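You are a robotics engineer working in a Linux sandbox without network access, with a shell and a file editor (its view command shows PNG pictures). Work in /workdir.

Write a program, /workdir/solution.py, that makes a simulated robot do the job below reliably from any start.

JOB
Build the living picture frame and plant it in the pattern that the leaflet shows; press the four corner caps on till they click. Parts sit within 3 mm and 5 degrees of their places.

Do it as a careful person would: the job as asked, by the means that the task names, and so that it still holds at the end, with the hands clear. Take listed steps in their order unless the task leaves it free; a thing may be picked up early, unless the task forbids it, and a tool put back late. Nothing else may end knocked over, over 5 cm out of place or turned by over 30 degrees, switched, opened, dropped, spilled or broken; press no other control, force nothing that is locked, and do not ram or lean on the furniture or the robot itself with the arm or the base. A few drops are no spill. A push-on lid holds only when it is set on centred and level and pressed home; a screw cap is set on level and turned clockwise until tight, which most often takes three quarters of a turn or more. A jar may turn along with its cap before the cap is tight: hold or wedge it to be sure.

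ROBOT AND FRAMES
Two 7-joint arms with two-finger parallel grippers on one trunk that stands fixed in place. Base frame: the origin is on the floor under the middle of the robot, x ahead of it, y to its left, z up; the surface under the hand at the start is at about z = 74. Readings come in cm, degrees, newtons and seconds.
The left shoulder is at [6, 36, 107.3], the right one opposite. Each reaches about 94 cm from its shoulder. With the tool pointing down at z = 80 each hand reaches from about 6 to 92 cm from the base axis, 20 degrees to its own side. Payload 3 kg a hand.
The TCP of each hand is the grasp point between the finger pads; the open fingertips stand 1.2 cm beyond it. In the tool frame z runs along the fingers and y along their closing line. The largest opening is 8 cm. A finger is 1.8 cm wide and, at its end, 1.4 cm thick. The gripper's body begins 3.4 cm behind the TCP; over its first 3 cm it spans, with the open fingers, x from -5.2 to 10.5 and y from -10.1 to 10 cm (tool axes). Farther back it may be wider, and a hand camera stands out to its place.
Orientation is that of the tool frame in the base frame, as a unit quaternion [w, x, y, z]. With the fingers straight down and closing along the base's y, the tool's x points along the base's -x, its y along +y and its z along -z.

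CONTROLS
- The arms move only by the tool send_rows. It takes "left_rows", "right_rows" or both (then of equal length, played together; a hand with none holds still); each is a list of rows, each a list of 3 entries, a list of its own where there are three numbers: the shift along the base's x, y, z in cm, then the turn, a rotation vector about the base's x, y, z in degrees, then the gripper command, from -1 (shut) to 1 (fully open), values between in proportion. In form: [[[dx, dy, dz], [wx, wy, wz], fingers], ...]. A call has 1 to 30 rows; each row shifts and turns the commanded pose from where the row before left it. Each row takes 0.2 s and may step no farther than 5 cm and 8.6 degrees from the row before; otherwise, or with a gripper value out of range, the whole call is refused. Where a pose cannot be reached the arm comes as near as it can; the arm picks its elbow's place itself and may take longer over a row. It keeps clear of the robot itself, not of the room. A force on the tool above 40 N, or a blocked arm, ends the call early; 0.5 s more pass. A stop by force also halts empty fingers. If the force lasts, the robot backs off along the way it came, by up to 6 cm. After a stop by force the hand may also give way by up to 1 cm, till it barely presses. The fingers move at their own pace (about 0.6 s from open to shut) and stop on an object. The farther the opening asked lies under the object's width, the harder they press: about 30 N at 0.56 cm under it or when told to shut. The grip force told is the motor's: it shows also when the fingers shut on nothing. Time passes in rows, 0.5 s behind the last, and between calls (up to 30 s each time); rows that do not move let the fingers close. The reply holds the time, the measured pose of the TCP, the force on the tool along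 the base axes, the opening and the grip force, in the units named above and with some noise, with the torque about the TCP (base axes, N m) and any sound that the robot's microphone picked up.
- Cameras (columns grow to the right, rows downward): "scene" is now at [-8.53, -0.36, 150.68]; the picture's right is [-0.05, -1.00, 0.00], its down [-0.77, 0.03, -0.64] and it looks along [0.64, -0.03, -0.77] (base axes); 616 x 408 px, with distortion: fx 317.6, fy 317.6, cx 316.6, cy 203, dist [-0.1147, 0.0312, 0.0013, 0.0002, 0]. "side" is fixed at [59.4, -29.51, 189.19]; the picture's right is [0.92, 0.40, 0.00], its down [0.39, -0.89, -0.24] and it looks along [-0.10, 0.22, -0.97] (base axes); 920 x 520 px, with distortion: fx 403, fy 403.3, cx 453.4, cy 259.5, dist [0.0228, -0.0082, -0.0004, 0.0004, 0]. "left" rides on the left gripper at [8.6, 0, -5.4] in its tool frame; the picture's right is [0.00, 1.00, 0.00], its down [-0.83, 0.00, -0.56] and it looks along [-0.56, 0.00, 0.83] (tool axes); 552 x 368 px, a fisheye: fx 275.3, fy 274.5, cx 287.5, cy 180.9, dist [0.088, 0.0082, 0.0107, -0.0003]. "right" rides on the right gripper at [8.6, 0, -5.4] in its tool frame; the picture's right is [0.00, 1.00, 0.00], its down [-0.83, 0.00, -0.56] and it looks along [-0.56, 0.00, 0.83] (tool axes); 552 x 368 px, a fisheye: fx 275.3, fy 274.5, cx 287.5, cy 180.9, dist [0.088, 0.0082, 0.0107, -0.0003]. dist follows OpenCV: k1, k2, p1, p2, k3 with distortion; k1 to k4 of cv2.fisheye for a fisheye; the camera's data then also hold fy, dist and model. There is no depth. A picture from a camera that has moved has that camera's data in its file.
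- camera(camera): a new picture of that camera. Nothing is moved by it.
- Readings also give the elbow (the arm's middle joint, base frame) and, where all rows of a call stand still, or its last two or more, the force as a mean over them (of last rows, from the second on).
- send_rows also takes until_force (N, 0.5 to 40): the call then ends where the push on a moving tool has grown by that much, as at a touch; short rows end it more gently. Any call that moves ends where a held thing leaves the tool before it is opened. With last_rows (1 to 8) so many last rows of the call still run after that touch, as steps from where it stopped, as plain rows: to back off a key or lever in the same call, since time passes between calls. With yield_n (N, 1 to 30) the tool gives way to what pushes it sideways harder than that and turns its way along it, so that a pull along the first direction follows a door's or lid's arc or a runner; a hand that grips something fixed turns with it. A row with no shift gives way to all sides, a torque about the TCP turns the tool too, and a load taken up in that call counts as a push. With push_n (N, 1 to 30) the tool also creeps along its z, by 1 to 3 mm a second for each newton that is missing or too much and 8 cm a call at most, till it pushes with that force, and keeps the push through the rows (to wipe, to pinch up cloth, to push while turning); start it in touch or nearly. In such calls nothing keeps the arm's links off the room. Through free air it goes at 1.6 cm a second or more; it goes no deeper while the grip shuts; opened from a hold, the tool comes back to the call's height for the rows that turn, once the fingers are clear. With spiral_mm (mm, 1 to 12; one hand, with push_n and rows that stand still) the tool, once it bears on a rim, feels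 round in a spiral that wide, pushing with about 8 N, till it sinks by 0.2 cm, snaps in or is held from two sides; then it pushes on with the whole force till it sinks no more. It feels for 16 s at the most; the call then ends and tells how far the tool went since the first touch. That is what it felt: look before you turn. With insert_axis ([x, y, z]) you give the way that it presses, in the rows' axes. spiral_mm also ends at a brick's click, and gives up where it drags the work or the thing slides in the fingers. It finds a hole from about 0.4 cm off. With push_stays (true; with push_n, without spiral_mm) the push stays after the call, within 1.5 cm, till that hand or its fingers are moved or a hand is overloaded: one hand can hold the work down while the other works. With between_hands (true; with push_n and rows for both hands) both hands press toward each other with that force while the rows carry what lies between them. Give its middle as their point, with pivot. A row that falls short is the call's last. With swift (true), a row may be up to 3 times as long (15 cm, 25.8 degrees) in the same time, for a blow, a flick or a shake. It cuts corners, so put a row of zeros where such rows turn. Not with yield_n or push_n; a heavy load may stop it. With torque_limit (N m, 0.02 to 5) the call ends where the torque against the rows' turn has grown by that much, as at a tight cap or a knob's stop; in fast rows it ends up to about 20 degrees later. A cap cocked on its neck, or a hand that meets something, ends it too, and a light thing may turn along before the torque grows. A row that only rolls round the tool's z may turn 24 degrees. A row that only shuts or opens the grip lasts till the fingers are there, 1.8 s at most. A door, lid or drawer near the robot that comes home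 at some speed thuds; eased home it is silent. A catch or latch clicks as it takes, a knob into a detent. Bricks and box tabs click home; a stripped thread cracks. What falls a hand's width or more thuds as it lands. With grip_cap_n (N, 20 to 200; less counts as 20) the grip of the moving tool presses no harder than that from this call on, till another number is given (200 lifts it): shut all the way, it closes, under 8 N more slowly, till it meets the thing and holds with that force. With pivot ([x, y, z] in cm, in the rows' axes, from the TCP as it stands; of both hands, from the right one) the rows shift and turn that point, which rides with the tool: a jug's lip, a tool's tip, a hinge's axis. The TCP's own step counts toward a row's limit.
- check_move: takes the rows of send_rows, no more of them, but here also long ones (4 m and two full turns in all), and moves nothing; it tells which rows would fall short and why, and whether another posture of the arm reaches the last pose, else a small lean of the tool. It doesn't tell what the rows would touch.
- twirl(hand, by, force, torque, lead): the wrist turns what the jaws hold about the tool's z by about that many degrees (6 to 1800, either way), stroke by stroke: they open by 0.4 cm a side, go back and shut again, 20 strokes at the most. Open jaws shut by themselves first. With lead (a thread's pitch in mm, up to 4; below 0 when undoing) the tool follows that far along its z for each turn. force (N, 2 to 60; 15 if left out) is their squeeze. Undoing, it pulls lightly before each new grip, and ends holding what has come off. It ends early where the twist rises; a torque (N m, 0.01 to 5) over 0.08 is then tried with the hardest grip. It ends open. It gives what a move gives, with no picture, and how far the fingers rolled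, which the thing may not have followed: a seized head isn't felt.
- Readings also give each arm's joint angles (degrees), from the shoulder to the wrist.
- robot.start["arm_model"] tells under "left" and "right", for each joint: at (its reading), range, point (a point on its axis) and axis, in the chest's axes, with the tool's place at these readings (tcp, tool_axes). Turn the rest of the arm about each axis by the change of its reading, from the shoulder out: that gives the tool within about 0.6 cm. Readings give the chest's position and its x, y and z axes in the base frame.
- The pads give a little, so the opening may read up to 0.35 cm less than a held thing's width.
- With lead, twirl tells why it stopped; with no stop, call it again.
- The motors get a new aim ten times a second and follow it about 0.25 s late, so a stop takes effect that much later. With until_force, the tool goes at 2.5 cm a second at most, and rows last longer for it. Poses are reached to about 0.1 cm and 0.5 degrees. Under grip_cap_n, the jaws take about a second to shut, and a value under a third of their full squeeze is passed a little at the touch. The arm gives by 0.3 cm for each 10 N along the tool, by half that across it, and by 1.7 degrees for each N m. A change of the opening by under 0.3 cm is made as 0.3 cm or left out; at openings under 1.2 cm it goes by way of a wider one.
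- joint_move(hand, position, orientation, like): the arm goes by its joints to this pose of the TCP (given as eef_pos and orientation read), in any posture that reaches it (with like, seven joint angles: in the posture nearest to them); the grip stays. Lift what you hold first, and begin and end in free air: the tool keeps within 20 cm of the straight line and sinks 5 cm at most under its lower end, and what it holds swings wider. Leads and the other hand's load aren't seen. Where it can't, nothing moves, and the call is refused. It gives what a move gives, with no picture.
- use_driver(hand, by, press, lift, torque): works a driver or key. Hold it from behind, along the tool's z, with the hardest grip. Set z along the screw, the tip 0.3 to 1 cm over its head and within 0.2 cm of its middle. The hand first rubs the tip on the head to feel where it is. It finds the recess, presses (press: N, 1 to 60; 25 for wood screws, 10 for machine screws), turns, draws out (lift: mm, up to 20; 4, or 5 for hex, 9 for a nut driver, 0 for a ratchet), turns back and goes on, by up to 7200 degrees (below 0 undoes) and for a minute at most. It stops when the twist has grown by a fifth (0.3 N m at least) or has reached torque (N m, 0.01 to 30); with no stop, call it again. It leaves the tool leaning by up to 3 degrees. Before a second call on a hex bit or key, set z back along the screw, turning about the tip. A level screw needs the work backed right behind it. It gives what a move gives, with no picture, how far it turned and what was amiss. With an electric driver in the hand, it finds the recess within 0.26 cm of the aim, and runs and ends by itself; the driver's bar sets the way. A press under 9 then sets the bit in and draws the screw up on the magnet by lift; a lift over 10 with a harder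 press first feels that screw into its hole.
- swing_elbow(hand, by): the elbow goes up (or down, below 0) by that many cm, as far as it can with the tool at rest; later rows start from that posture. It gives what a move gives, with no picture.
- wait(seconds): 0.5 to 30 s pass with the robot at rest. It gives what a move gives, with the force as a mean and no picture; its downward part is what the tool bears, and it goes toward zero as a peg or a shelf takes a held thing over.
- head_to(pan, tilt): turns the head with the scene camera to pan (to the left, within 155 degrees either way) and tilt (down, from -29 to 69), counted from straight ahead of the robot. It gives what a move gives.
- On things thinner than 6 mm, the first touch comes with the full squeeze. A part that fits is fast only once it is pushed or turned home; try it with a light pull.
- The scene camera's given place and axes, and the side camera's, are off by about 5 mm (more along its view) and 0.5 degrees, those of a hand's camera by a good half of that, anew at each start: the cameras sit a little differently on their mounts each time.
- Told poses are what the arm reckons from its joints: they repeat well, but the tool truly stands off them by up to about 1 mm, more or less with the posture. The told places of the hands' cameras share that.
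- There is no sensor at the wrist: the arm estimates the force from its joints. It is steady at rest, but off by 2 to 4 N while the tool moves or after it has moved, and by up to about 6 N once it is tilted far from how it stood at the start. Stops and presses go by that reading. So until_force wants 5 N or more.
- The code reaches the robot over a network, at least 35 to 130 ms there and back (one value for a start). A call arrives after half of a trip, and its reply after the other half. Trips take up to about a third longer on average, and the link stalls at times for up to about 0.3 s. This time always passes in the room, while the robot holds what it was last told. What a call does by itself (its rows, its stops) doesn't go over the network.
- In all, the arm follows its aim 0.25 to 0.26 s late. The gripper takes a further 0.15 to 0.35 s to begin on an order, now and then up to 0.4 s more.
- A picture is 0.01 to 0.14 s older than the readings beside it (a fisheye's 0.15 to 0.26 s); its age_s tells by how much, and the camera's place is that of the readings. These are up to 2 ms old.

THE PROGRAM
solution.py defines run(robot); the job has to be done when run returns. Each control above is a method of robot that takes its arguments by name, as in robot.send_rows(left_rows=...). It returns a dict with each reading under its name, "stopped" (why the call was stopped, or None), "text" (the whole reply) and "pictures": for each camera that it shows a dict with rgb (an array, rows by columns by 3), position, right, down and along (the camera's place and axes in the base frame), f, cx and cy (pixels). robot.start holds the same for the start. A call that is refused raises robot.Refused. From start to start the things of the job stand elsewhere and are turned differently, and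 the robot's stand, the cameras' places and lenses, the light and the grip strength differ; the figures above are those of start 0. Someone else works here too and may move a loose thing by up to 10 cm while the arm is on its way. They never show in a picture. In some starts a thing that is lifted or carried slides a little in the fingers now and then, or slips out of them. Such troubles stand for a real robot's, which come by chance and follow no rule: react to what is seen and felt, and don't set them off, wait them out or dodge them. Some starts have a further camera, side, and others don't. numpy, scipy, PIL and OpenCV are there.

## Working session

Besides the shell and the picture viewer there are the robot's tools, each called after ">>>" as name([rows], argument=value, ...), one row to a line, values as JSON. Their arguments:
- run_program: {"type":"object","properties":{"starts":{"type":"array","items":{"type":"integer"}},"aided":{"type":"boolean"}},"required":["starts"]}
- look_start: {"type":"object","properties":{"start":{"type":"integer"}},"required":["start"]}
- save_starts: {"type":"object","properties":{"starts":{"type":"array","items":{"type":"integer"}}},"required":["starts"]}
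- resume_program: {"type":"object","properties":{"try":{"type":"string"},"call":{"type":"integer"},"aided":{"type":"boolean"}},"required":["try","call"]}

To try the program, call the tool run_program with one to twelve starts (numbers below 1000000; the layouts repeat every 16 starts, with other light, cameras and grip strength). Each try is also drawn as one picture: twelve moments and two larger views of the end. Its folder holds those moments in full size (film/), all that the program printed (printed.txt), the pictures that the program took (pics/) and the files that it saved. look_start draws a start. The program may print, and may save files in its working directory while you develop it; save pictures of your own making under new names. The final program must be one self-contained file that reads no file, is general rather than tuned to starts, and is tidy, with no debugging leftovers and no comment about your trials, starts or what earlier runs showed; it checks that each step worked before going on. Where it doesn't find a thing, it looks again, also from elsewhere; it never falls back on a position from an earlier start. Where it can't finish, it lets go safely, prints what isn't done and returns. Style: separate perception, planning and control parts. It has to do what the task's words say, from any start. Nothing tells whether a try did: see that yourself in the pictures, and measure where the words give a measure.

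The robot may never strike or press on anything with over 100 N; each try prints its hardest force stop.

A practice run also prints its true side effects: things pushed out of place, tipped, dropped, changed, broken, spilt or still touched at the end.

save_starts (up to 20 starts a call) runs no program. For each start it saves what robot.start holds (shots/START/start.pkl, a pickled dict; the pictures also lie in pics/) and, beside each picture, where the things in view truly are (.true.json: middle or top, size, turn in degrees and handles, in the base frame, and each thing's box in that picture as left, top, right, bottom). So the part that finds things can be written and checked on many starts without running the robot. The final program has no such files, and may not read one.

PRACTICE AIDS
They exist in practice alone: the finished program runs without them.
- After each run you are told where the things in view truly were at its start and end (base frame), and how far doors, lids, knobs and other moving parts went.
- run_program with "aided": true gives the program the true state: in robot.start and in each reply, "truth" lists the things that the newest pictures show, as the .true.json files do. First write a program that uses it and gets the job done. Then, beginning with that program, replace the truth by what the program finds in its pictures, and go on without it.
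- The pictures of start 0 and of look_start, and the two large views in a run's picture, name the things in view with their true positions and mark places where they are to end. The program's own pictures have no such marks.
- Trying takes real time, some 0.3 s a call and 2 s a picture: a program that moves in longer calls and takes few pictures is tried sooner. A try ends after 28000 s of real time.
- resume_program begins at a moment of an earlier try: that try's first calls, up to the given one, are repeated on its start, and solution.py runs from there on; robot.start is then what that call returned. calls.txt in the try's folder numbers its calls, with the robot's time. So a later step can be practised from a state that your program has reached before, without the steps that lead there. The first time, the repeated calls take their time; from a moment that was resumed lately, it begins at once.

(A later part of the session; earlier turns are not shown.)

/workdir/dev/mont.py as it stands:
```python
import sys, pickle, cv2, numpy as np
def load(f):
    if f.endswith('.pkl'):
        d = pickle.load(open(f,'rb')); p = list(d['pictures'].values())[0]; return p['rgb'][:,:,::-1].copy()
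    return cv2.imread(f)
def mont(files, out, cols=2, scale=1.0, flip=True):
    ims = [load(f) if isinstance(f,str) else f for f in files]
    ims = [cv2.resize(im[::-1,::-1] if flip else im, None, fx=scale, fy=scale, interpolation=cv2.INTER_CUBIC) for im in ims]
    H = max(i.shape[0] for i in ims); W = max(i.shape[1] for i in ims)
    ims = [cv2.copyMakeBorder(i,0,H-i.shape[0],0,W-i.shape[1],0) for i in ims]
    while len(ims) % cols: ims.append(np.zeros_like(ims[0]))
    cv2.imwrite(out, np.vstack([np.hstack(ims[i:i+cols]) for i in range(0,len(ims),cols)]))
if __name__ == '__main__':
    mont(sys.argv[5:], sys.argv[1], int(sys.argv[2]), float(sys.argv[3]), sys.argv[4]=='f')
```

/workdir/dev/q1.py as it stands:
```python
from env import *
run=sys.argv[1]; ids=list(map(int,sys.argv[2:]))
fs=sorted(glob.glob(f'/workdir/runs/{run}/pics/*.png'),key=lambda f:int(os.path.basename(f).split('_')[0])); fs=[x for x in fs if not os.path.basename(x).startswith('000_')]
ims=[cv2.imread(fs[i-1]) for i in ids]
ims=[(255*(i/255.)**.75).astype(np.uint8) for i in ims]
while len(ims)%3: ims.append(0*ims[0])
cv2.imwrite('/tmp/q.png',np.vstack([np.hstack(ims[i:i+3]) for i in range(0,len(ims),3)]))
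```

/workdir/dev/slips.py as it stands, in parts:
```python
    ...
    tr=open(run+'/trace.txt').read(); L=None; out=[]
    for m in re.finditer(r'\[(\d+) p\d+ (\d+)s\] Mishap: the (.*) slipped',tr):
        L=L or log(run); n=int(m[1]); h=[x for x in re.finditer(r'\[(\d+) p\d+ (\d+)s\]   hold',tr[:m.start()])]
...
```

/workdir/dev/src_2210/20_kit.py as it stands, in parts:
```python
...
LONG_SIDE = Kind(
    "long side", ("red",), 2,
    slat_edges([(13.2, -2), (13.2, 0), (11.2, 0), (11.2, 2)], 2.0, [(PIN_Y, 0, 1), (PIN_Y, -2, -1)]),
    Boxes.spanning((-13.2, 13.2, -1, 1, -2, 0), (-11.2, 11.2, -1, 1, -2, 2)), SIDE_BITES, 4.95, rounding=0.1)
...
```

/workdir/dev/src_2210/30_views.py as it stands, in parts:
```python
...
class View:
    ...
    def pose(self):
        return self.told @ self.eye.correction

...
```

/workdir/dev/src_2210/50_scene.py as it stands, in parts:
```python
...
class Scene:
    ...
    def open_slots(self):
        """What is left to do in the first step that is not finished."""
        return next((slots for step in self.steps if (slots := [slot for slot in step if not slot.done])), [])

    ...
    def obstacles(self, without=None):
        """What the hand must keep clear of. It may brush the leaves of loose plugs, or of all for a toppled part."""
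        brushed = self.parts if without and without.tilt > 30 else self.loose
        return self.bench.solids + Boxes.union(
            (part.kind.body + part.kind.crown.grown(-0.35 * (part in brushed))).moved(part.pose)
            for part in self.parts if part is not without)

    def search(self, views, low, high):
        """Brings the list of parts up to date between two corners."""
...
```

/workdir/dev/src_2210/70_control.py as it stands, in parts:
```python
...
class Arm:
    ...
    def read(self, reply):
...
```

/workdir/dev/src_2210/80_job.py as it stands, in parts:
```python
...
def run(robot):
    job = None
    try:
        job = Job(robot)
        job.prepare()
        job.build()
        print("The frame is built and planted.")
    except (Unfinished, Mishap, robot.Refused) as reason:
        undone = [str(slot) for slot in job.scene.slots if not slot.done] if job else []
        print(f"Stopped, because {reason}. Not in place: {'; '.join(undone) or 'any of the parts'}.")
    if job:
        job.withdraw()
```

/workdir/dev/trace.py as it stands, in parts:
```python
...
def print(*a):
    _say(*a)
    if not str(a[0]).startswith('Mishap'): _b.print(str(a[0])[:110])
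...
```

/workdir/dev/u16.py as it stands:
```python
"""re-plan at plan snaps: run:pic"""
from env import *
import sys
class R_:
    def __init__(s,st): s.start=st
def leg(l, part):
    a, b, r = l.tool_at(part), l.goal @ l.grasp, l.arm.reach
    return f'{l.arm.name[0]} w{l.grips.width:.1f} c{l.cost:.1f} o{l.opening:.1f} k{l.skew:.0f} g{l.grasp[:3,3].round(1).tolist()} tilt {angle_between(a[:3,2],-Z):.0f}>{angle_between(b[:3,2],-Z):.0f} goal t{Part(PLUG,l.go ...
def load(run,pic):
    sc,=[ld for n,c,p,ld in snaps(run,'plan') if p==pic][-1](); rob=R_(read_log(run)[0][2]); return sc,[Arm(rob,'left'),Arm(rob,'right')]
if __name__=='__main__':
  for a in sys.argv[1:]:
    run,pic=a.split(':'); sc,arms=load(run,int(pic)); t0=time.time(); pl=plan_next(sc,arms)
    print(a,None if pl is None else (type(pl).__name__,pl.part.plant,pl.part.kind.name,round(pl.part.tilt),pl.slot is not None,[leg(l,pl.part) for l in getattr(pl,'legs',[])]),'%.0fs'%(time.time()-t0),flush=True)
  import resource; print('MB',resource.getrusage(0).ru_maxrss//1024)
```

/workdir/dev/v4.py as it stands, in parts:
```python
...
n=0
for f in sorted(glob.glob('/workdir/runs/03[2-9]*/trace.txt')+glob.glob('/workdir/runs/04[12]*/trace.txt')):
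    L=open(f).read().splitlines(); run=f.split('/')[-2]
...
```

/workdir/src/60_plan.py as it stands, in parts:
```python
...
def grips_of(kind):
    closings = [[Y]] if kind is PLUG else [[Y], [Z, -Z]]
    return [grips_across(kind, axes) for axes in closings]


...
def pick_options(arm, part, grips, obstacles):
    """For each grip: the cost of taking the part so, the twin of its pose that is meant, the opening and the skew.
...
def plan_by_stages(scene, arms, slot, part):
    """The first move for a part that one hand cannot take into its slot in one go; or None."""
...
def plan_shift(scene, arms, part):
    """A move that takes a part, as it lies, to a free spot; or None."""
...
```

View /workdir/runs/050_start354/film.png

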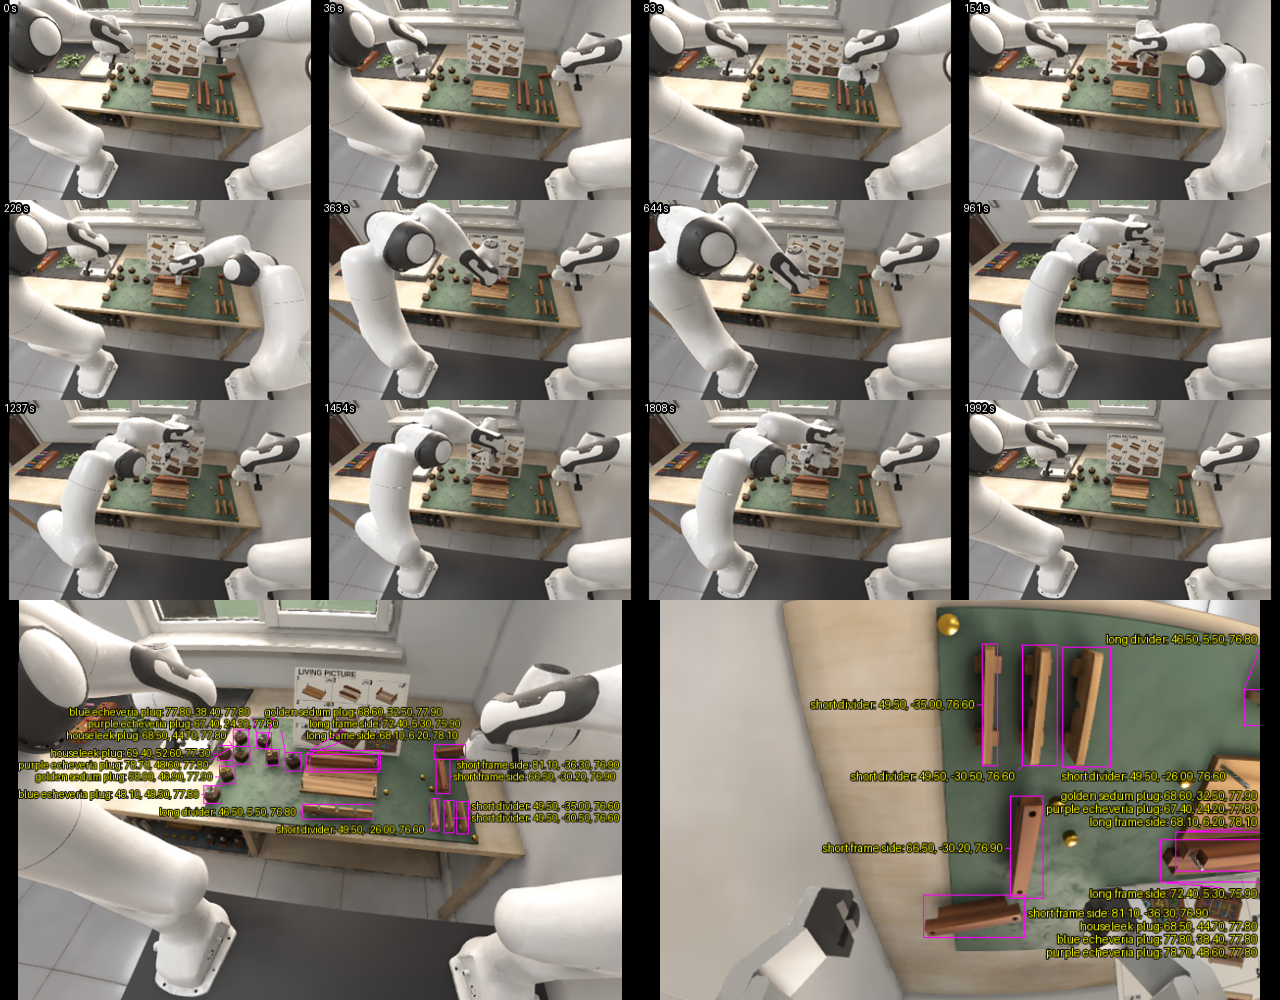

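```bash
cd /workdir/dev; cat > q2.py <<'E'
from u16 import *
for pic in (27,45):
    sc,arms=load('050_start354',pic)
    part=[p for p in sc.loose if p.kind is LONG_SIDE and p.tilt>45][0]
    print(pic,part.pose[:3].round(2).tolist(), part.tilt, sc.bench.board[:3,3])
    obs=sc.obstacles(part)
    for arm in arms:
      for g in grips_of(LONG_SIDE):
        t0=time.time(); c,_,op,sk=pick_options(arm,part,g,obs); i=c.argmin(); print(arm.name,g.width,len(g.tools),np.isfinite(c).sum(),c[i].round(1),op[i],sk[i],g.tools[i][:3,3].round(1),'%.1fs'%(time.time()-t0))
    t0=time.time(); pl=plan_by_stages(sc,arms,sc.open_slots[0],part); print('stages',pl and [leg(l,part) for l in pl.legs],'%.1fs'%(time.time()-t0))
    t0=time.time(); pl=plan_shift(sc,arms,part); print('shift',pl and [leg(l,part) for l in pl.legs],'%.1fs'%(time.time()-t0))
E
python3 q2.py; python3 q1.py 050_start354 23 24 25 26 27 42; cat ex13.py; cat ex7.py
```

```text
27 [[0.06, -0.0, 1.0, 72.34], [1.0, 0.0, -0.06, 5.29], [-0.0, 1.0, 0.0, 75.97]] 89.99031905157196 [61.99  5.5  76.11]
left 2.0 1796 0 inf 4.2 0.0 [-11.5  -0.    1.2] 0.1s
left 4.0 3316 0 inf 6.2 0.0 [-11.3  -0.2  -0. ] 1.8s
right 2.0 1796 0 inf 4.2 0.0 [-11.5  -0.    1.2] 0.1s
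right 4.0 3316 0 inf 6.2 0.0 [-11.3  -0.2  -0. ] 0.8s
stages None 14.0s
shift None 10.9s
45 [[0.06, -0.0, 1.0, 72.44], [1.0, -0.0, -0.06, 5.31], [0.0, 1.0, 0.0, 75.95]] 89.97748755257372 [61.75  6.14 76.12]
left 2.0 1796 0 inf 4.2 0.0 [-11.5  -0.    1.2] 0.1s
left 4.0 3316 0 inf 6.2 0.0 [-11.3  -0.2  -0. ] 1.8s
right 2.0 1796 0 inf 4.2 0.0 [-11.5  -0.    1.2] 0.1s
right 4.0 3316 0 inf 6.2 0.0 [-11.3  -0.2  -0. ] 0.8s
stages None 16.9s
shift None 18.1s
# sides only; the long ones are not pushed outwards (or only one is), so that short sides catch on the laps
_plan1 = plan_next
def plan_next(scene, arms):
    if scene.open_slots[0].kind is CAP or _R.t > 700: raise Unfinished('enough')
    return _plan1(scene, arms)
_seat, _low, _send = Hands.seat_side, Hands.lower_into, Arm.send
_mode = [None]; _k = [0]
def _seat2(self, arm, slot, goal):
    _mode[0] = slot.kind
    try: return _seat(self, arm, slot, goal)
    finally: _mode[0] = None
def _send2(self, steps, **o):
    steps = np.array(steps, float)
    if len(steps) == 1 and not o and abs(np.linalg.norm(steps[0, :2]) - PLAY - .06) < 1e-6 and steps[0, 2] == 0:
        if _mode[0] is LONG_SIDE: steps *= -0.3
        else: _k[0] += 1; steps[0, 0] += 0.16 * (-1) ** (_k[0] + int(abs(_R.start['left_eef_pos'][0]) * 1000))
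    return _send(self, steps, **o)
Hands.seat_side, Arm.send = _seat2, _send2
_rng = None; _left = {}; _armed = [False]
_follow, _put = Arm.follow, Hands.put_in
def _put_in(self, arm, slot, goal):
    _armed[0] = self.bench.board if _left.get(slot.kind) and _rng.random() < _left[slot.kind] / max(len(self.scene.open_slots), 1) * 1.3 else None
    try: return _put(self, arm, slot, goal)
    finally: _armed[0] = None
def _follow2(self, path, stride=STRIDE):
    if self.load and _armed[0] is not None and _armed[0] is not False and len(path) > 5:
        loc = carry(inverse(_armed[0]), (path @ inverse(self.grasp))[:, :3, 3])
        over = np.flatnonzero((np.abs(loc[:, 0]) < 7.5) & (np.abs(loc[:, 1]) < 13.3))
        if len(over):
            i = max(int(_rng.choice(over)), 1); part = self.load; _left[part.kind] -= 1; _armed[0] = None
            _follow(self, path[:i + 1], stride); w = self.width
            self.load = None; self.set_opening(min(w + 2, 8)); self.settle()
            _say('INJECT', part.kind.name, part.plant, loc[i])
            raise Mishap('dropped on purpose', part.place, part)
    return _follow(self, path, stride)
Arm.follow, Hands.put_in = _follow2, _put_in
_run0 = _run
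def _run(robot):
    global _rng
    _rng = np.random.default_rng(int(abs(robot.start['left_eef_pos'][0]) * 1000))
    _left.update({CAP: 0, SHORT_DIVIDER: int(_rng.random() < .3), LONG_DIVIDER: int(_rng.random() < .25), SHORT_SIDE: int(_rng.random() < .25), LONG_SIDE: int(_rng.random() < .25), PLUG: 2})
    _run0(robot)
TRIES_PER_SLOT = 10
_plan0 = plan_next
def plan_next(*a):
    if _R.t > 2200: raise Unfinished('time is up')
    return _plan0(*a)
```

View /tmp/q.png

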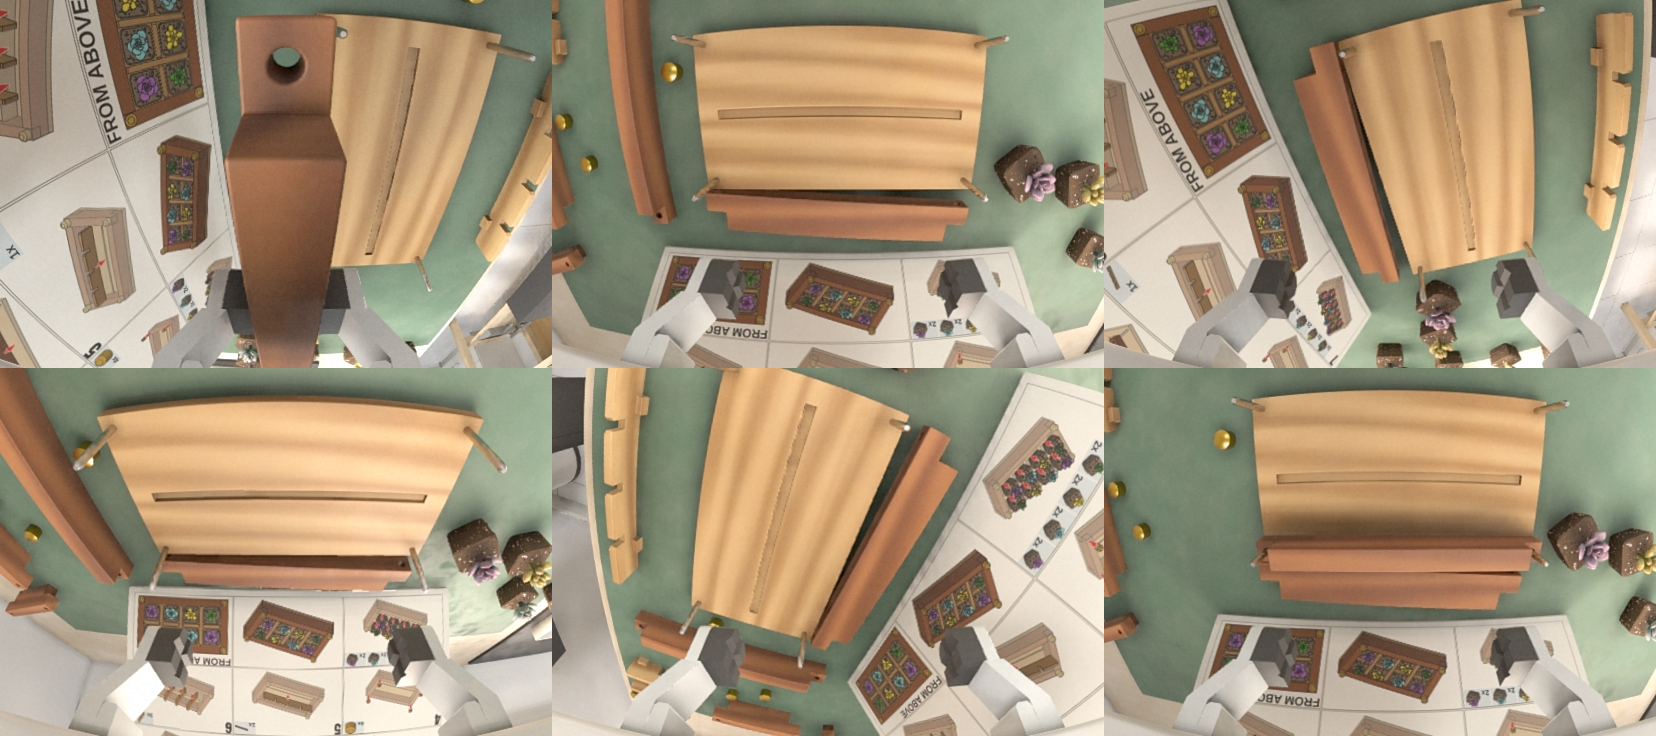

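```bash
cd /workdir; cat src/50_scene.py; sed -n '/^class Boxes/,$p' src/10_geometry.py
```

```text
# ======================================================================
# Perception: keeping track of the parts
# ======================================================================

PLACE_LIMITS = (0.3, 5.0)   # how far from its slot a part may sit, in cm and degrees
LANDING_LIMITS = (0.24, 5.0)   # the same for a plug, less the error of measuring it in its cell
PLAY = 0.09   # a side is slid this far outwards on its pins, which leaves room for what goes between the sides


@dataclass(eq=False)
class Slot:
    """A place in the finished picture, in the board's frame, and the part that has been seen to sit there."""
    kind: Kind
    pose: np.ndarray
    plant: str = ""
    part: Part = None
    tried: bool = False
    fixes: int = 0
    retakes: int = 0
    home: bool = False      # a cap has clicked, a plug has landed in the middle of its cell

    @property
    def done(self):
        return self.part is not None and (self.home or self.kind.is_slat)

    def takes(self, part):
        return part.kind is self.kind and part.plant == self.plant

    @property
    def outwards(self):
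        """For a side, the direction away from the board's middle; nothing for other parts."""
        return unit(self.pose[:3, 3] * (1, 1, 0)) * (self.kind in (LONG_SIDE, SHORT_SIDE))

    @property
    def catches(self):
        """The heights over the seat at which the part might have stuck."""
        return (1.2, 2.2) if self.kind is PLUG else (0.0, 0.4, 0.9)

    @property
    def proof(self):
        """The least agreement and the least filling at which pictures are taken to show the part in this place."""
        return (0.72, 0.3) if self.kind.is_slat else (0.6, 0.6) if self.kind is PLUG else (0.5, 0.3)

    def misfit(self, board, pose):
        """How far a pose lies from this place, and by what angle it is turned."""
        offset = inverse(board @ self.pose) @ pose
        angles = np.linalg.norm(rotation_vector(offset @ self.kind.twins), axis=1)
        return np.linalg.norm(offset[:3, 3]), angle_between(offset[:3, 2], Z) if self.kind is CAP else angles.min()

    def holds(self, board, pose):
        """Whether a part at this pose sits here. A plug that is down in its cell has no room to sit otherwise."""
        return bool(np.less(self.misfit(board, pose), (0.8, 15) if self.kind is PLUG else PLACE_LIMITS).all())

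    def __str__(self):
        return f"{self.plant} {self.kind.name} at x {self.pose[0, 3]:.1f}, y {self.pose[1, 3]:.1f} of the board".strip()


def leaflet_steps(pattern):
    """The slots, step by step in the leaflet's order."""
    across = turn(Z, 90)
    return [
        [Slot(LONG_SIDE, shift(side * (PIN_X + PLAY), 0, LONG_SIDE.half[2]) @ across) for side in (1, -1)],
        [Slot(SHORT_SIDE, shift(0, side * (PIN_Y + PLAY), SHORT_SIDE.half[2])) for side in (1, -1)],
        [Slot(CAP, shift(x, y, FRAME_HEIGHT + CAP.half[2])) for x, y in PINS],
        [Slot(LONG_DIVIDER, shift(0, 0, LONG_DIVIDER.half[2] - GROOVE_DEPTH) @ across)],
        [Slot(SHORT_DIVIDER, shift(0, y, SHORT_DIVIDER.half[2])) for y in (0, CELL_PITCH, -CELL_PITCH)],
        [Slot(PLUG, shift(x, y, PLUG.half[2]), plant) for (x, y), plant in zip(CELLS, pattern)],
    ]


class Scene:
    """The bench, the parts that have been found on it and the slots that they have been put into."""

    def __init__(self, bench):
        self.bench = bench
        self.parts, self.pattern, self.steps, self.slots = [], [], [], []
        self.letdowns = []      # poses at which a part was thought to lie, and could not be taken

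    def adopt(self, pattern):
        self.pattern, self.steps = pattern, leaflet_steps(pattern)
        self.slots = [slot for step in self.steps for slot in step]

    @property
    def loose(self):
        return [part for part in self.parts if all(slot.part is not part for slot in self.slots)]

    @property
    def open_slots(self):
        """What is left to do in the first step that is not finished."""
        return next((slots for step in self.steps if (slots := [slot for slot in step if not slot.done])), [])

    def missing(self, kind):
        return kind.count - sum(part.kind is kind for part in self.parts)

    @property
    def missing_plants(self):
        return list((Counter(self.pattern) - Counter(part.plant for part in self.parts)).elements())

    def seat(self, slot, part):
        slot.part, part.pose = part, self.bench.board @ slot.pose
        if part not in self.parts:
            self.parts.append(part)

    def move_board(self, board):
        self.bench.board = board
        for slot in self.slots:
            if slot.part:
                self.seat(slot, slot.part)

    def forget(self, part):
        self.parts = [other for other in self.parts if other is not part]
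        for slot in self.slots:
            if slot.part is part:
                slot.part = None

    def blockers(self, without=None):
        """What may hide a part from a camera."""
        pins = BOARD.crown.moved(self.bench.board)
        return boxes_of(part for part in self.parts if part is not without) + self.bench.screen + pins

    def things(self, without=None):
        """All that a camera may see in place of the bare mat."""
        return self.blockers(without) + BOARD.body.moved(self.bench.board) + self.bench.stands

    def obstacles(self, without=None):
        """What the hand must keep clear of. It may brush the leaves of loose plugs, or of all for a toppled part."""
        brushed = self.parts if without and without.tilt > 30 else self.loose
        return self.bench.solids + Boxes.union(
            (part.kind.body + part.kind.crown.grown(-0.35 * (part in brushed))).moved(part.pose)
            for part in self.parts if part is not without)

    def search(self, views, low, high):
        """Brings the list of parts up to date between two corners."""
        for part in self.loose:
            if (part.place[:2] > low + 3).all() and (part.place[:2] < high - 3).all():
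                self.confirm(part, views)
        self.review_slots(views)
        hull, random = Hull(self.bench, views, low, high), np.random.default_rng(len(views))
        for plant in self.missing_plants if any(slot.done for slot in self.slots) else ():
            if part := find_caught_plug(hull, plant, self.parts, random):
                self.parts.append(part)
        for least, kind in itertools.product((SURE, FOUND), sorted(KINDS, key=lambda kind: -kind.half[0])):
            while self.missing(kind) and (part := find_part(hull, kind, self.parts, least, random, self.letdowns)):
                self.parts.append(part)
        self.name_plugs(views)
        for slot, part in itertools.product(self.open_slots, self.loose):
            if not slot.part and slot.takes(part) and slot.holds(self.bench.board, part.pose):
                self.seat(slot, part)

    def confirm(self, part, views):
        """Drops a part that the views should show well but do not bear out."""
        blockers = self.blockers(part)
        near = [view for view in best_views(part.kind, part.pose, views, blockers)
                if distance(view.pose, part.pose) < 45]
        if len(near) > 1 and sum(Trace(part.kind, part.pose, view, blockers).outline.sum() for view in near) > 30:
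            score, pose = refine(self.bench, part.kind, part.pose, near, blockers)
            if score < SURE and agreement(part.kind, pose, near, blockers) < 0.8:
                self.forget(part)
            elif small_size(inverse(part.pose) @ pose) > 0.3:
                part.pose = pose

    def review_slots(self, views):
        """Looks whether a slat that nothing locks yet is still in its slot, and whether a missing part sits in one."""
        slots, board = self.open_slots, self.bench.board
        unlocked = [slot for slot in self.slots if slot.done and slot.kind.is_slat
                    and any(slot.kind.materials == other.kind.materials for other in slots)]
        for slot in unlocked + [slot for slot in slots if slot.tried and not slot.part]:
            part = slot.part or Part(slot.kind, board @ slot.pose, slot.plant)
            wanted = slot.part or sum(other.takes(part) for other in self.slots) > sum(map(slot.takes, self.parts))
            near = [view for view in views if distance(view.pose, part.pose) < 38 and view.shows(part.place[None])[0]]
            if wanted and len(near) > (2 if slot.part else 0):
                self.forget(part)
                if self.examine(slot, part, near, board):
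                    self.seat(slot, part)

    def name_plugs(self, views):
        if new := [part for part in self.parts if part.kind is PLUG and not part.plant]:
            colours = [leaf_colour(plug, views, self.blockers(plug)) for plug in new]
            for plug, plant in zip(new, name_plants(colours, self.missing_plants)):
                plug.plant = plant
                if not plant:
                    self.forget(plug)

    def track(self, part, view, cover=Boxes()):
        """Corrects a part's pose from a close picture; tells whether the part is still there."""
        kind, blockers = part.kind, (self.blockers(part) + cover).near(part.place, 20)
        flat = levelled(self.bench, kind, part.pose)
        resting = flat is not None and np.allclose(flat[2], part.pose[2], atol=0.06)
        spread = RESTING if resting else (0.6, 0.6, 0.15, *np.full(2, 14 / kind.half[0]), 6)
        fits = [fit_pose(kind, part.pose, [view], spread, (), (4, 3, 2), blockers)]
        fits += [fit_pose(kind, part.pose @ shift(along, 0, 0), [view], spread, (14, 8, 5), (4, 3, 2), blockers)
                 for along in ((0, -0.6, 0.6) if kind.is_slat else (0,))]
        if kind is CAP and len(Trace(kind, part.pose, view, blockers).points) > 25:
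            fits += [fit_pose(kind, guess, [view], RESTING, (8, 5), (4, 3, 2), blockers)
                     for guess in look_alikes(self.bench, kind, fits[-1]) if part.lean_to(guess) > 25]
        scores = [agreement(kind, pose, [view], blockers) - 0.08 * distance(pose, part.pose)
                  - 0.03 * (part.lean_to(pose) > 25) for pose in fits]
        if max(scores) < THERE:
            return False
        part.pose = right_way_round(kind, fits[np.argmax(scores)], [view], blockers)
        return True

    def stranger_near(self, point, view):
        """Whether the picture shows something on the mat round this point that no known part accounts for."""
        grid = plane_grid(shift(*point[:2], self.bench.ground(point)), 7.5, 7.5, 0.25)
        pixels = view.project(grid)
        known = view.silhouette(self.things().grown(0.7).near(point, 25))
        strange = view.material("red", "pale", "soil", "brass") * (view.unobstructed & ~known)
        patch = np.uint8(view.frames(pixels) & self.bench.on_mat(grid) & (sample(strange, pixels) > 0.6))
        return bool(cv2.erode(patch, np.ones((5, 5))).any())

    @property
    def assembly(self):
        """The board with the slats that sit on it, as one model."""
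        slats = [(slot.kind, slot.pose) for slot in self.slots if slot.part and slot.kind.is_slat]
        edges = [kind.edges @ pose[:3, :3].T + np.outer((1, 0, 0, 0), pose[:3, 3]) for kind, pose in slats]
        body = BOARD.body + Boxes.union(kind.body.moved(pose) for kind, pose in slats)
        materials = ("pale", "red") if slats else ("pale",)
        return Kind("frame", materials, 1, np.concatenate([BOARD.edges, *edges]), body, (), 0.0, crown=BOARD.crown)

    def board_in(self, views, board, unsure=Boxes()):
        """The board's pose as close pictures have it, leaving an unsure region out; None if it is not about there."""
        model = self.assembly
        others = [part for part in self.parts if part in self.loose or not part.kind.is_slat]
        blockers = boxes_of(others).grown(0.25) + unsure
        fits = [fit_pose(model, board, views, (0.06, 0.06, 0.01, 0.02, 0.02, 0.12), (), (4, 3, 2), blockers),
                fit_pose(model, board, views, (0.4, 0.4, 0.01, 0.02, 0.02, 1.5), (), (9, 6, 4, 3, 2), blockers)]
        scores = np.array([agreement(model, pose, views, blockers) for pose in fits])
        return fits[np.argmax(scores + (0.1, 0))] if scores.max() > THERE else None

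    def board_among(self, views, board):
        """The board's pose in pictures from several sides, wherever it has got to; or None."""
        model, level = self.assembly, board[2, 3]
        blockers = boxes_of(self.loose).grown(0.25)
        guesses = [board] + [raised(pose, level - pose[2, 3]) for pose in map(spot_board, views) if pose is not None]
        fits = [fit_pose(model, guess, views, (2, 2, 0.01, 0.02, 0.02, 6), borders, (6, 4, 3, 2), blockers)
                for guess in guesses for borders in ((), (24, 14, 8))]
        best = max(fits, key=lambda pose: agreement(model, pose, views, blockers) - 0.01 * distance(pose, board))
        return self.board_in(views, best) if filling(model, best, views, blockers) > 0.4 else None

    def track_held(self, part, view, blockers, unturned=False):
        """Corrects the pose of a held part where the picture shows that it has moved between the pads.

        Mostly it stays as it is; else it rocks, or sinks and tips under its weight. A slide takes the most evidence.
        A slat that none of this accounts for is taken to hang down by its very end.
        """
        kind, blockers = part.kind, blockers.grown(-0.05).near(part.place, 15)
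        pads = view.tool @ shift(0, 0, 0.3) @ turn(Y, np.degrees(np.arctan2(-view.tool[2, 0], -view.tool[2, 2])))
        in_pads, square, give = inverse(pads) @ part.pose, max(0.4, 1 / kind.half[0]), 0.4 if kind is CAP else 1.0
        roll, snug = max(square, kind.taper), (0.1 * give, 0.03, 0.07 * give)
        guesses = [(np.zeros(6), (*snug, square, max(square, 1), square), 0.1)]
        guesses += [((0, 0, 0, a * roll, b * roll, 0), (*snug, roll, roll, square), 0.065)
                    for a, b in ((0, 0), (1, 0), (-1, 0), (0, 1), (0, -1)) if kind.taper]
        guesses += [((0, 0, sink * give, 0, 0, 0), (0.04, 0.03, 0.3, roll, 4, square), 0.06)
                    for sink in (0.3, 0.7, 1.1, 1.5)]
        guesses += [((slide * give, 0, sink * give, 0, tip, 0), (0.3 * give, 0.03, 0.4, roll, 5, square), 0.0)
                    for slide, tip in ((0.6, 0), (-0.6, 0), (0, 8), (0, -8), (0, 18), (0, -18)) for sink in (0.1, 0.8)]
        fits = []
        for motion, spread, credit in [(np.zeros(6), (*snug, 0.01, 0.01, square), 0.1)] if unturned else guesses:
            borders, edges = ((14, 7), (6, 3, 2)) if motion[2] else ((), (5, 3, 2))
            pose = fit_pose(kind, pads @ small_motion(motion) @ in_pads, [view], spread, borders, edges, blockers, pads)
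            moved = inverse(pads) @ pose @ inverse(in_pads)
            doubt = 0.02 * small_size(moved) + np.minimum(0.25 * np.abs([moved[0, 3], min(moved[2, 3], 0)]), 0.1).sum()
            fits.append((agreement(kind, pose, [view], blockers) + credit - doubt, pose))
        score, pose = max(fits, key=lambda fit: fit[0])
        if score > (0.68 if kind.is_slat else 0.5):
            part.pose = pose
        elif kind.is_slat:
            side, along = np.copysign(1, in_pads[0, 3]), in_pads[:3, 0]
            down = unit(Z + 0.15 * side * X)
            upended = swing(along * np.copysign(1, along[0] * side), down) @ in_pads
            part.pose = pads @ make_pose(upended[:3, :3], down * kind.half[0])

    def examine(self, slot, part, views, board):
        """Whether the pictures show the part sitting in the slot; its pose is set to their best fit."""
        kind, blockers = slot.kind, self.blockers(part).grown(-0.05) + BOARD.body.grown(-0.05).moved(board)
        seat = board @ slot.pose
        spread = (0.3, 0.3, 0.3, *np.full(3, max(1.5, 8 / kind.half[0])))
        guesses = [(0.0, (0.12, 0.12, 0.03, 0.5, 0.5, 2), 0.12)] + [(rise, spread, 0.0) for rise in slot.catches]
        fits = [fit_pose(kind, raised(seat, rise), views, spread, (), (5, 3, 2), blockers)
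                for rise, spread, _ in guesses]
        scores = [agreement(kind, pose, views, blockers) + guess[2] for pose, guess in zip(fits, guesses)]
        part.pose = fits[np.argmax(scores)]
        plant = name_plants([leaf_colour(Part(PLUG, seat), views, Boxes())], PLANTS)[0] if kind is PLUG else ""
        shown = [measure(kind, part.pose, views, blockers) for measure in (agreement, filling)]
        planted = plant == slot.plant and baldness(kind, seat, views, blockers) < 0.34
        return np.greater(shown, slot.proof).all() and planted and slot.holds(board, part.pose)
class Boxes:
    """A set of oriented boxes, the stand-in for anything solid."""

    def __init__(self, poses=(), halves=()):
        self.poses = np.reshape(np.asarray(poses, float), (-1, 4, 4))
        self.halves = np.reshape(np.asarray(halves, float), (-1, 3))

    @classmethod
    def spanning(cls, *spans):
        """Boxes along the axes, each given as (x0, x1, y0, y1, z0, z1)."""
        spans = np.reshape(spans, (-1, 3, 2))
        return cls([shift(span.mean(1)) for span in spans], np.abs(np.diff(spans)) / 2)

    @classmethod
    def union(cls, sets):
        return sum(sets, cls())

    def __add__(self, other):
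        return Boxes(np.concatenate([self.poses, other.poses]), np.concatenate([self.halves, other.halves]))

    def moved(self, pose):
        return Boxes(pose @ self.poses, self.halves)

    def grown(self, margin):
        return Boxes(self.poses, np.maximum(self.halves + margin, 0.01))

    def near(self, point, radius):
        keep = np.linalg.norm(np.maximum(np.abs(self.local(point[None])[:, 0]) - self.halves, 0), axis=1) < radius
        return Boxes(self.poses[keep], self.halves[keep])

    def local(self, points):
        """The points in every box's own frame: boxes x points x 3."""
        return (points[None] - self.poses[:, None, :3, 3]) @ self.poses[:, :3, :3]

    def corners(self):
        signs = np.array(list(itertools.product((-1, 1), repeat=3)))
        return carry(self.poses, signs * self.halves[:, None])

    def pieces(self, length):
        """The same solid, cut into boxes that are no longer than this."""
        poses, halves = [], []
        for pose, half in zip(self.poses, self.halves):
            counts = np.ceil(2 * half / length).astype(int)
            for index in np.ndindex(*counts):
                poses.append(pose @ shift((2 * np.array(index) + 1 - counts) * half / counts))
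                halves.append(half / counts)
        return Boxes(poses, halves)

    def contain(self, points):
        inside = np.zeros(len(points), bool)
        for pose, half in zip(self.poses, self.halves):
            inside |= (np.abs((points - pose[:3, 3]) @ pose[:3, :3]) < half).all(1)
        return inside

    def hide(self, eye, points):
        """For each point, whether a box lies between it and the eye."""
        start = self.local(eye[None])
        ray = self.local(points) - start
        ray[np.abs(ray) < 1e-9] = 1e-9
        middle, spread = -start / ray, self.halves[:, None] / np.abs(ray)
        enter, leave = (middle - spread).max(2), (middle + spread).min(2)
        return ((enter < leave) & (enter < 1) & (leave > 0)).any(0)

    def clearance(self, others, poses, enough=2.0):
        """The gap to the other boxes for each pose of these (below 0: they overlap)."""
        if len(poses) > 400:
            batches = np.array_split(poses, len(poses) // 400 + 1)
            return np.concatenate([self.clearance(others, batch, enough) for batch in batches])
        result = np.full(len(poses), enough)
        for own, half in zip(self.poses, self.halves):
            placed = poses @ own
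            offsets = others.local(placed[:, :3, 3])
            apart = np.linalg.norm(np.maximum(np.abs(offsets) - others.halves[:, None], 0), axis=2)
            box, row = np.nonzero(apart < np.linalg.norm(half) + enough)
            axes = others.poses[box, :3, :3].transpose(0, 2, 1) @ placed[row, :3, :3]
            np.minimum.at(result, row, separation(others.halves[box], half, axes, offsets[box, row]))
        return result


def separation(half_a, half_b, axes, offset):
    """The widest gap along any separating axis; box b has these axes and this offset in box a's frame."""
    own = np.broadcast_to(np.eye(3), axes.shape)
    theirs = axes.transpose(0, 2, 1)
    crossed = np.cross(own[:, :, None], theirs[:, None]).reshape(-1, 9, 3)
    tests = unit(np.concatenate([own, theirs, crossed], axis=1))
    gaps = np.abs(tests @ offset[:, :, None])[..., 0] - (np.abs(tests) @ half_a[:, :, None])[..., 0]
    gaps -= np.abs(tests @ axes) @ half_b
    return np.where(np.linalg.norm(tests, axis=2) > 0.5, gaps, -np.inf).max(1)
```

```bash
cd /workdir/dev; cat > q3.py <<'E'
from env import *
import re
from collections import Counter
runs=[r for r in sorted(glob.glob('/workdir/runs/0[345]*')) if os.path.basename(r)[:3] in ('032','039','041','042','044','046','047','048','050') and os.path.exists(r+'/trace.txt')]
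tot=Counter(); n=0; ns=0
for r in runs:
    T=open(r+'/trace.txt').read().splitlines(); s=int(r.split('start')[1])
    B=[(57,-4.5),(57,5.5),(62,5.5),(57,.5),(57,5.5),(62,5.5),(67,5.5),(67,-9.5),(62,.5),(72,.5),(52,-9.5),(57,.5),(67,-4.5),(52,.5),(67,.5),(72,-9.5)][s%16]
    out=[]
    for i,l in enumerate(T):
        m=re.search(r'Mishap: the (.*) slipped',l)
        if m:
            tot[m[1]]+=1
            nxt=next((x for x in T[i:] if 'search' in x and m[1] in x.split('new')[1].split('missing')[0]),'')
            p=re.search(m[1]+r' \[([-\d.]+), ([-\d.]+), ([-\d.]+)\] t(\d+)',nxt.split('new')[1]) if nxt else None
            out.append(f"{m[1].replace('short','s').replace('long','l').replace('divider','div')}({float(p[1])-B[0]:.0f},{float(p[2])-B[1]:.0f},t{p[4]})" if p else m[1]+'?')
    n+=1; ns+=bool(out)
    if out: print(os.path.basename(r)[:3],s,'OK' if 'built and planted' in open(r+'/printed.txt').read() else 'FAIL',' '.join(out))
print(n,ns,tot)
E
python3 q3.py
```

```text
032 32 OK plug(12,30,t0) plug(-8,41,t0)
032 41 OK cap(-20,-26,t90) cap(-13,-24,t147) cap(-8,-20,t180) cap(-5,-18,t90) plug(-8,36,t0) plug(-11,4,t66)
032 55 OK cap(15,-25,t0) plug(11,48,t85) plug(-17,41,t0)
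032 59 OK plug(-15,42,t0)
039 160 OK plug(-9,16,t0) plug(-14,-21,t0)
039 162 OK plug(-12,-15,t0)
041 165 OK cap(15,-25,t0) plug(-2,-22,t0) plug(-15,-2,t0)
041 166 OK plug(-3,37,t0)
041 167 OK plug(-6,34,t0) plug(-4,23,t64) plug(12,2,t135)
041 171 OK cap(0,-0,t0) l div(-8,6,t0)
042 174 FAIL cap(-4,-22,t180) cap(4,-23,t180)
042 177 OK plug(-11,22,t0) plug(-11,22,t0)
044 190 OK plug(8,27,t0) plug(18,29,t0) plug(17,30,t0)
044 191 OK plug(-13,14,t0)
044 195 OK plug(12,42,t0) plug(-8,42,t0)
044 300 OK l side(5,-3,t90)
044 313 OK s side(4,-30,t0) s side(4,-30,t0)
046 306 OK plug(11,24,t85)
046 329 OK l side(-2,-25,t0) plug(-12,-1,t0)
046 350 OK cap(2,-34,t90) plug(5,23,t0)
047 324 OK cap(8,-30,t90) plug(-2,47,t11) plug(-12,-16,t0)
047 326 OK l side(6,0,t0) plug(9,18,t1)
048 355 FAIL s side(10,-46,t74)
048 357 OK plug(3,30,t0)
048 367 OK s div(-12,-32,t0)
050 354 FAIL l side(10,-0,t90)
050 358 OK cap(11,-37,t0) plug(6,28,t0)
050 364 OK cap(18,-33,t90) plug(-11,28,t84)
72 28 Counter({'plug': 33, 'cap': 13, 'long side': 4, 'short side': 3, 'long divider': 1, 'short divider': 1})
```

```bash
cd /workdir/dev; sed -n '1,/^class Boxes/p' ../src/10_geometry.py; grep -n "class Part" -A28 ../src/*.py | cut -d- -f3- | head -50; cat trace.py | grep -n "plan" 
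```

```text
"""Builds the living picture frame and plants it in the pattern of the leaflet.

The file has five parts: geometry, the kit's models, perception, planning and
control; the job itself comes last. Lengths are in cm, angles in degrees, and a
pose is a 4 x 4 matrix in the robot's base frame unless it says otherwise.
"""
import itertools
from collections import Counter
from contextlib import suppress
from dataclasses import dataclass, field, replace
from functools import cache, cached_property

import cv2
import numpy as np
from scipy.ndimage import uniform_filter
from scipy.optimize import linear_sum_assignment
from scipy.spatial.transform import Rotation

# ======================================================================
# Geometry
# ======================================================================

X, Y, Z = np.eye(3)


def unit(vectors):
    return vectors / np.maximum(np.linalg.norm(vectors, axis=-1, keepdims=True), 1e-9)


def make_pose(axes=np.eye(3), place=(0.0, 0.0, 0.0)):
    pose = np.zeros(max(np.shape(axes)[:-2], np.shape(place)[:-1], key=len) + (4, 4))
    pose[..., :3, :3], pose[..., :3, 3], pose[..., 3, 3] = axes, place, 1.0
    return pose


def shift(*place):
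    return make_pose(place=np.ravel(place))


def raised(poses, height):
    return shift(0, 0, height) @ poses


def turn(axis, degrees):
    vectors = unit(np.asarray(axis, float)) * np.asarray(degrees, float)[..., None]
    return make_pose(Rotation.from_rotvec(vectors, degrees=True).as_matrix())


def small_motion(steps):
    """The pose for three shifts followed by a rotation vector."""
    steps = np.asarray(steps, float)
    return make_pose(Rotation.from_rotvec(steps[..., 3:], degrees=True).as_matrix(), steps[..., :3])


def rotation_vector(pose):
    return Rotation.from_matrix(pose[..., :3, :3]).as_rotvec(degrees=True)


def inverse(pose):
    return np.linalg.inv(pose)


def carry(pose, points):
    """The points as the pose, or each of several poses, places them."""
    if pose.ndim == 2:
        return points @ pose[:3, :3].T + pose[:3, 3]
    return points @ pose[:, :3, :3].transpose(0, 2, 1) + pose[:, None, :3, 3]


def angle_between(a, b):
    return np.degrees(np.arccos(np.clip(np.sum(unit(a) * unit(b), axis=-1), -1.0, 1.0)))


def corner_angle(a, b, opposite):
    """The angle between the sides a and b of a triangle."""
    return np.degrees(np.arccos(np.clip((a * a + b * b - opposite * opposite) / (2 * a * b), -1.0, 1.0)))


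def swing(source, target):
    """The least turn that takes one direction into another."""
    axis = np.cross(source, target)
    return turn(axis if np.linalg.norm(axis) > 1e-6 else X, angle_between(source, target))


def turned_in_place(pose, rotation):
    return make_pose(rotation[..., :3, :3] @ pose[..., :3, :3], pose[..., :3, 3])


def distance(a, b):
    return float(np.linalg.norm(a[:3, 3] - b[:3, 3]))


def small_size(motion):
    """One measure for a small motion, in which 10 degrees count as much as 1 cm."""
    return float(np.linalg.norm(motion[:3, 3]) + np.linalg.norm(rotation_vector(motion)) / 10)


class Boxes:
../src/45_find.py:14:class Part:
    kind: Kind
    pose: np.ndarray
    plant: str = ""
    portrait: tuple = ()    # the last view of it before it was taken, and its pose then

    @property
    def boxes(self):
        return self.kind.solid.moved(self.pose)

    @property
    def place(self):
        return self.pose[:3, 3]

    @property
    def tilt(self):
        return self.lean_to(np.eye(4))

    def lean_to(self, pose):
        """The angle between the part's upward axis and that of another pose."""
        return angle_between(self.pose[:3, 2], pose[:3, 2])


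def boxes_of(parts):
    return Boxes.union(part.boxes for part in parts)


def grounded(bench, kind, poses):
    poses = poses.copy()
51:def _part(p): return f'{p.plant} {p.kind.name} {p.place.round(1).tolist()} t{p.tilt:.0f}'.strip()
56:def _plan(r): return [None] if r is None else [_part(r.part), '->', r.slot, *([_leg(l, r.part) for l in r.legs] if isinstance(r, Transfer) else ['PRESS'])]
57:_wrap(_G, 'plan_next', after=lambda r, b, t, *a: _say('PLAN %.1fs' % t, *_plan(r)))
58:_wrap(_G, 'plan_next', lambda s, arms: _keep('plan', s))
73:_wrap(Job, 'plan_replanting', lambda j: [str(s) for s in j.scene.open_slots if s.kind is PLUG and s.part], lambda r, b, t, j: b and _say('REPLANT %.1fs' % t, b, *_plan(r)))
```

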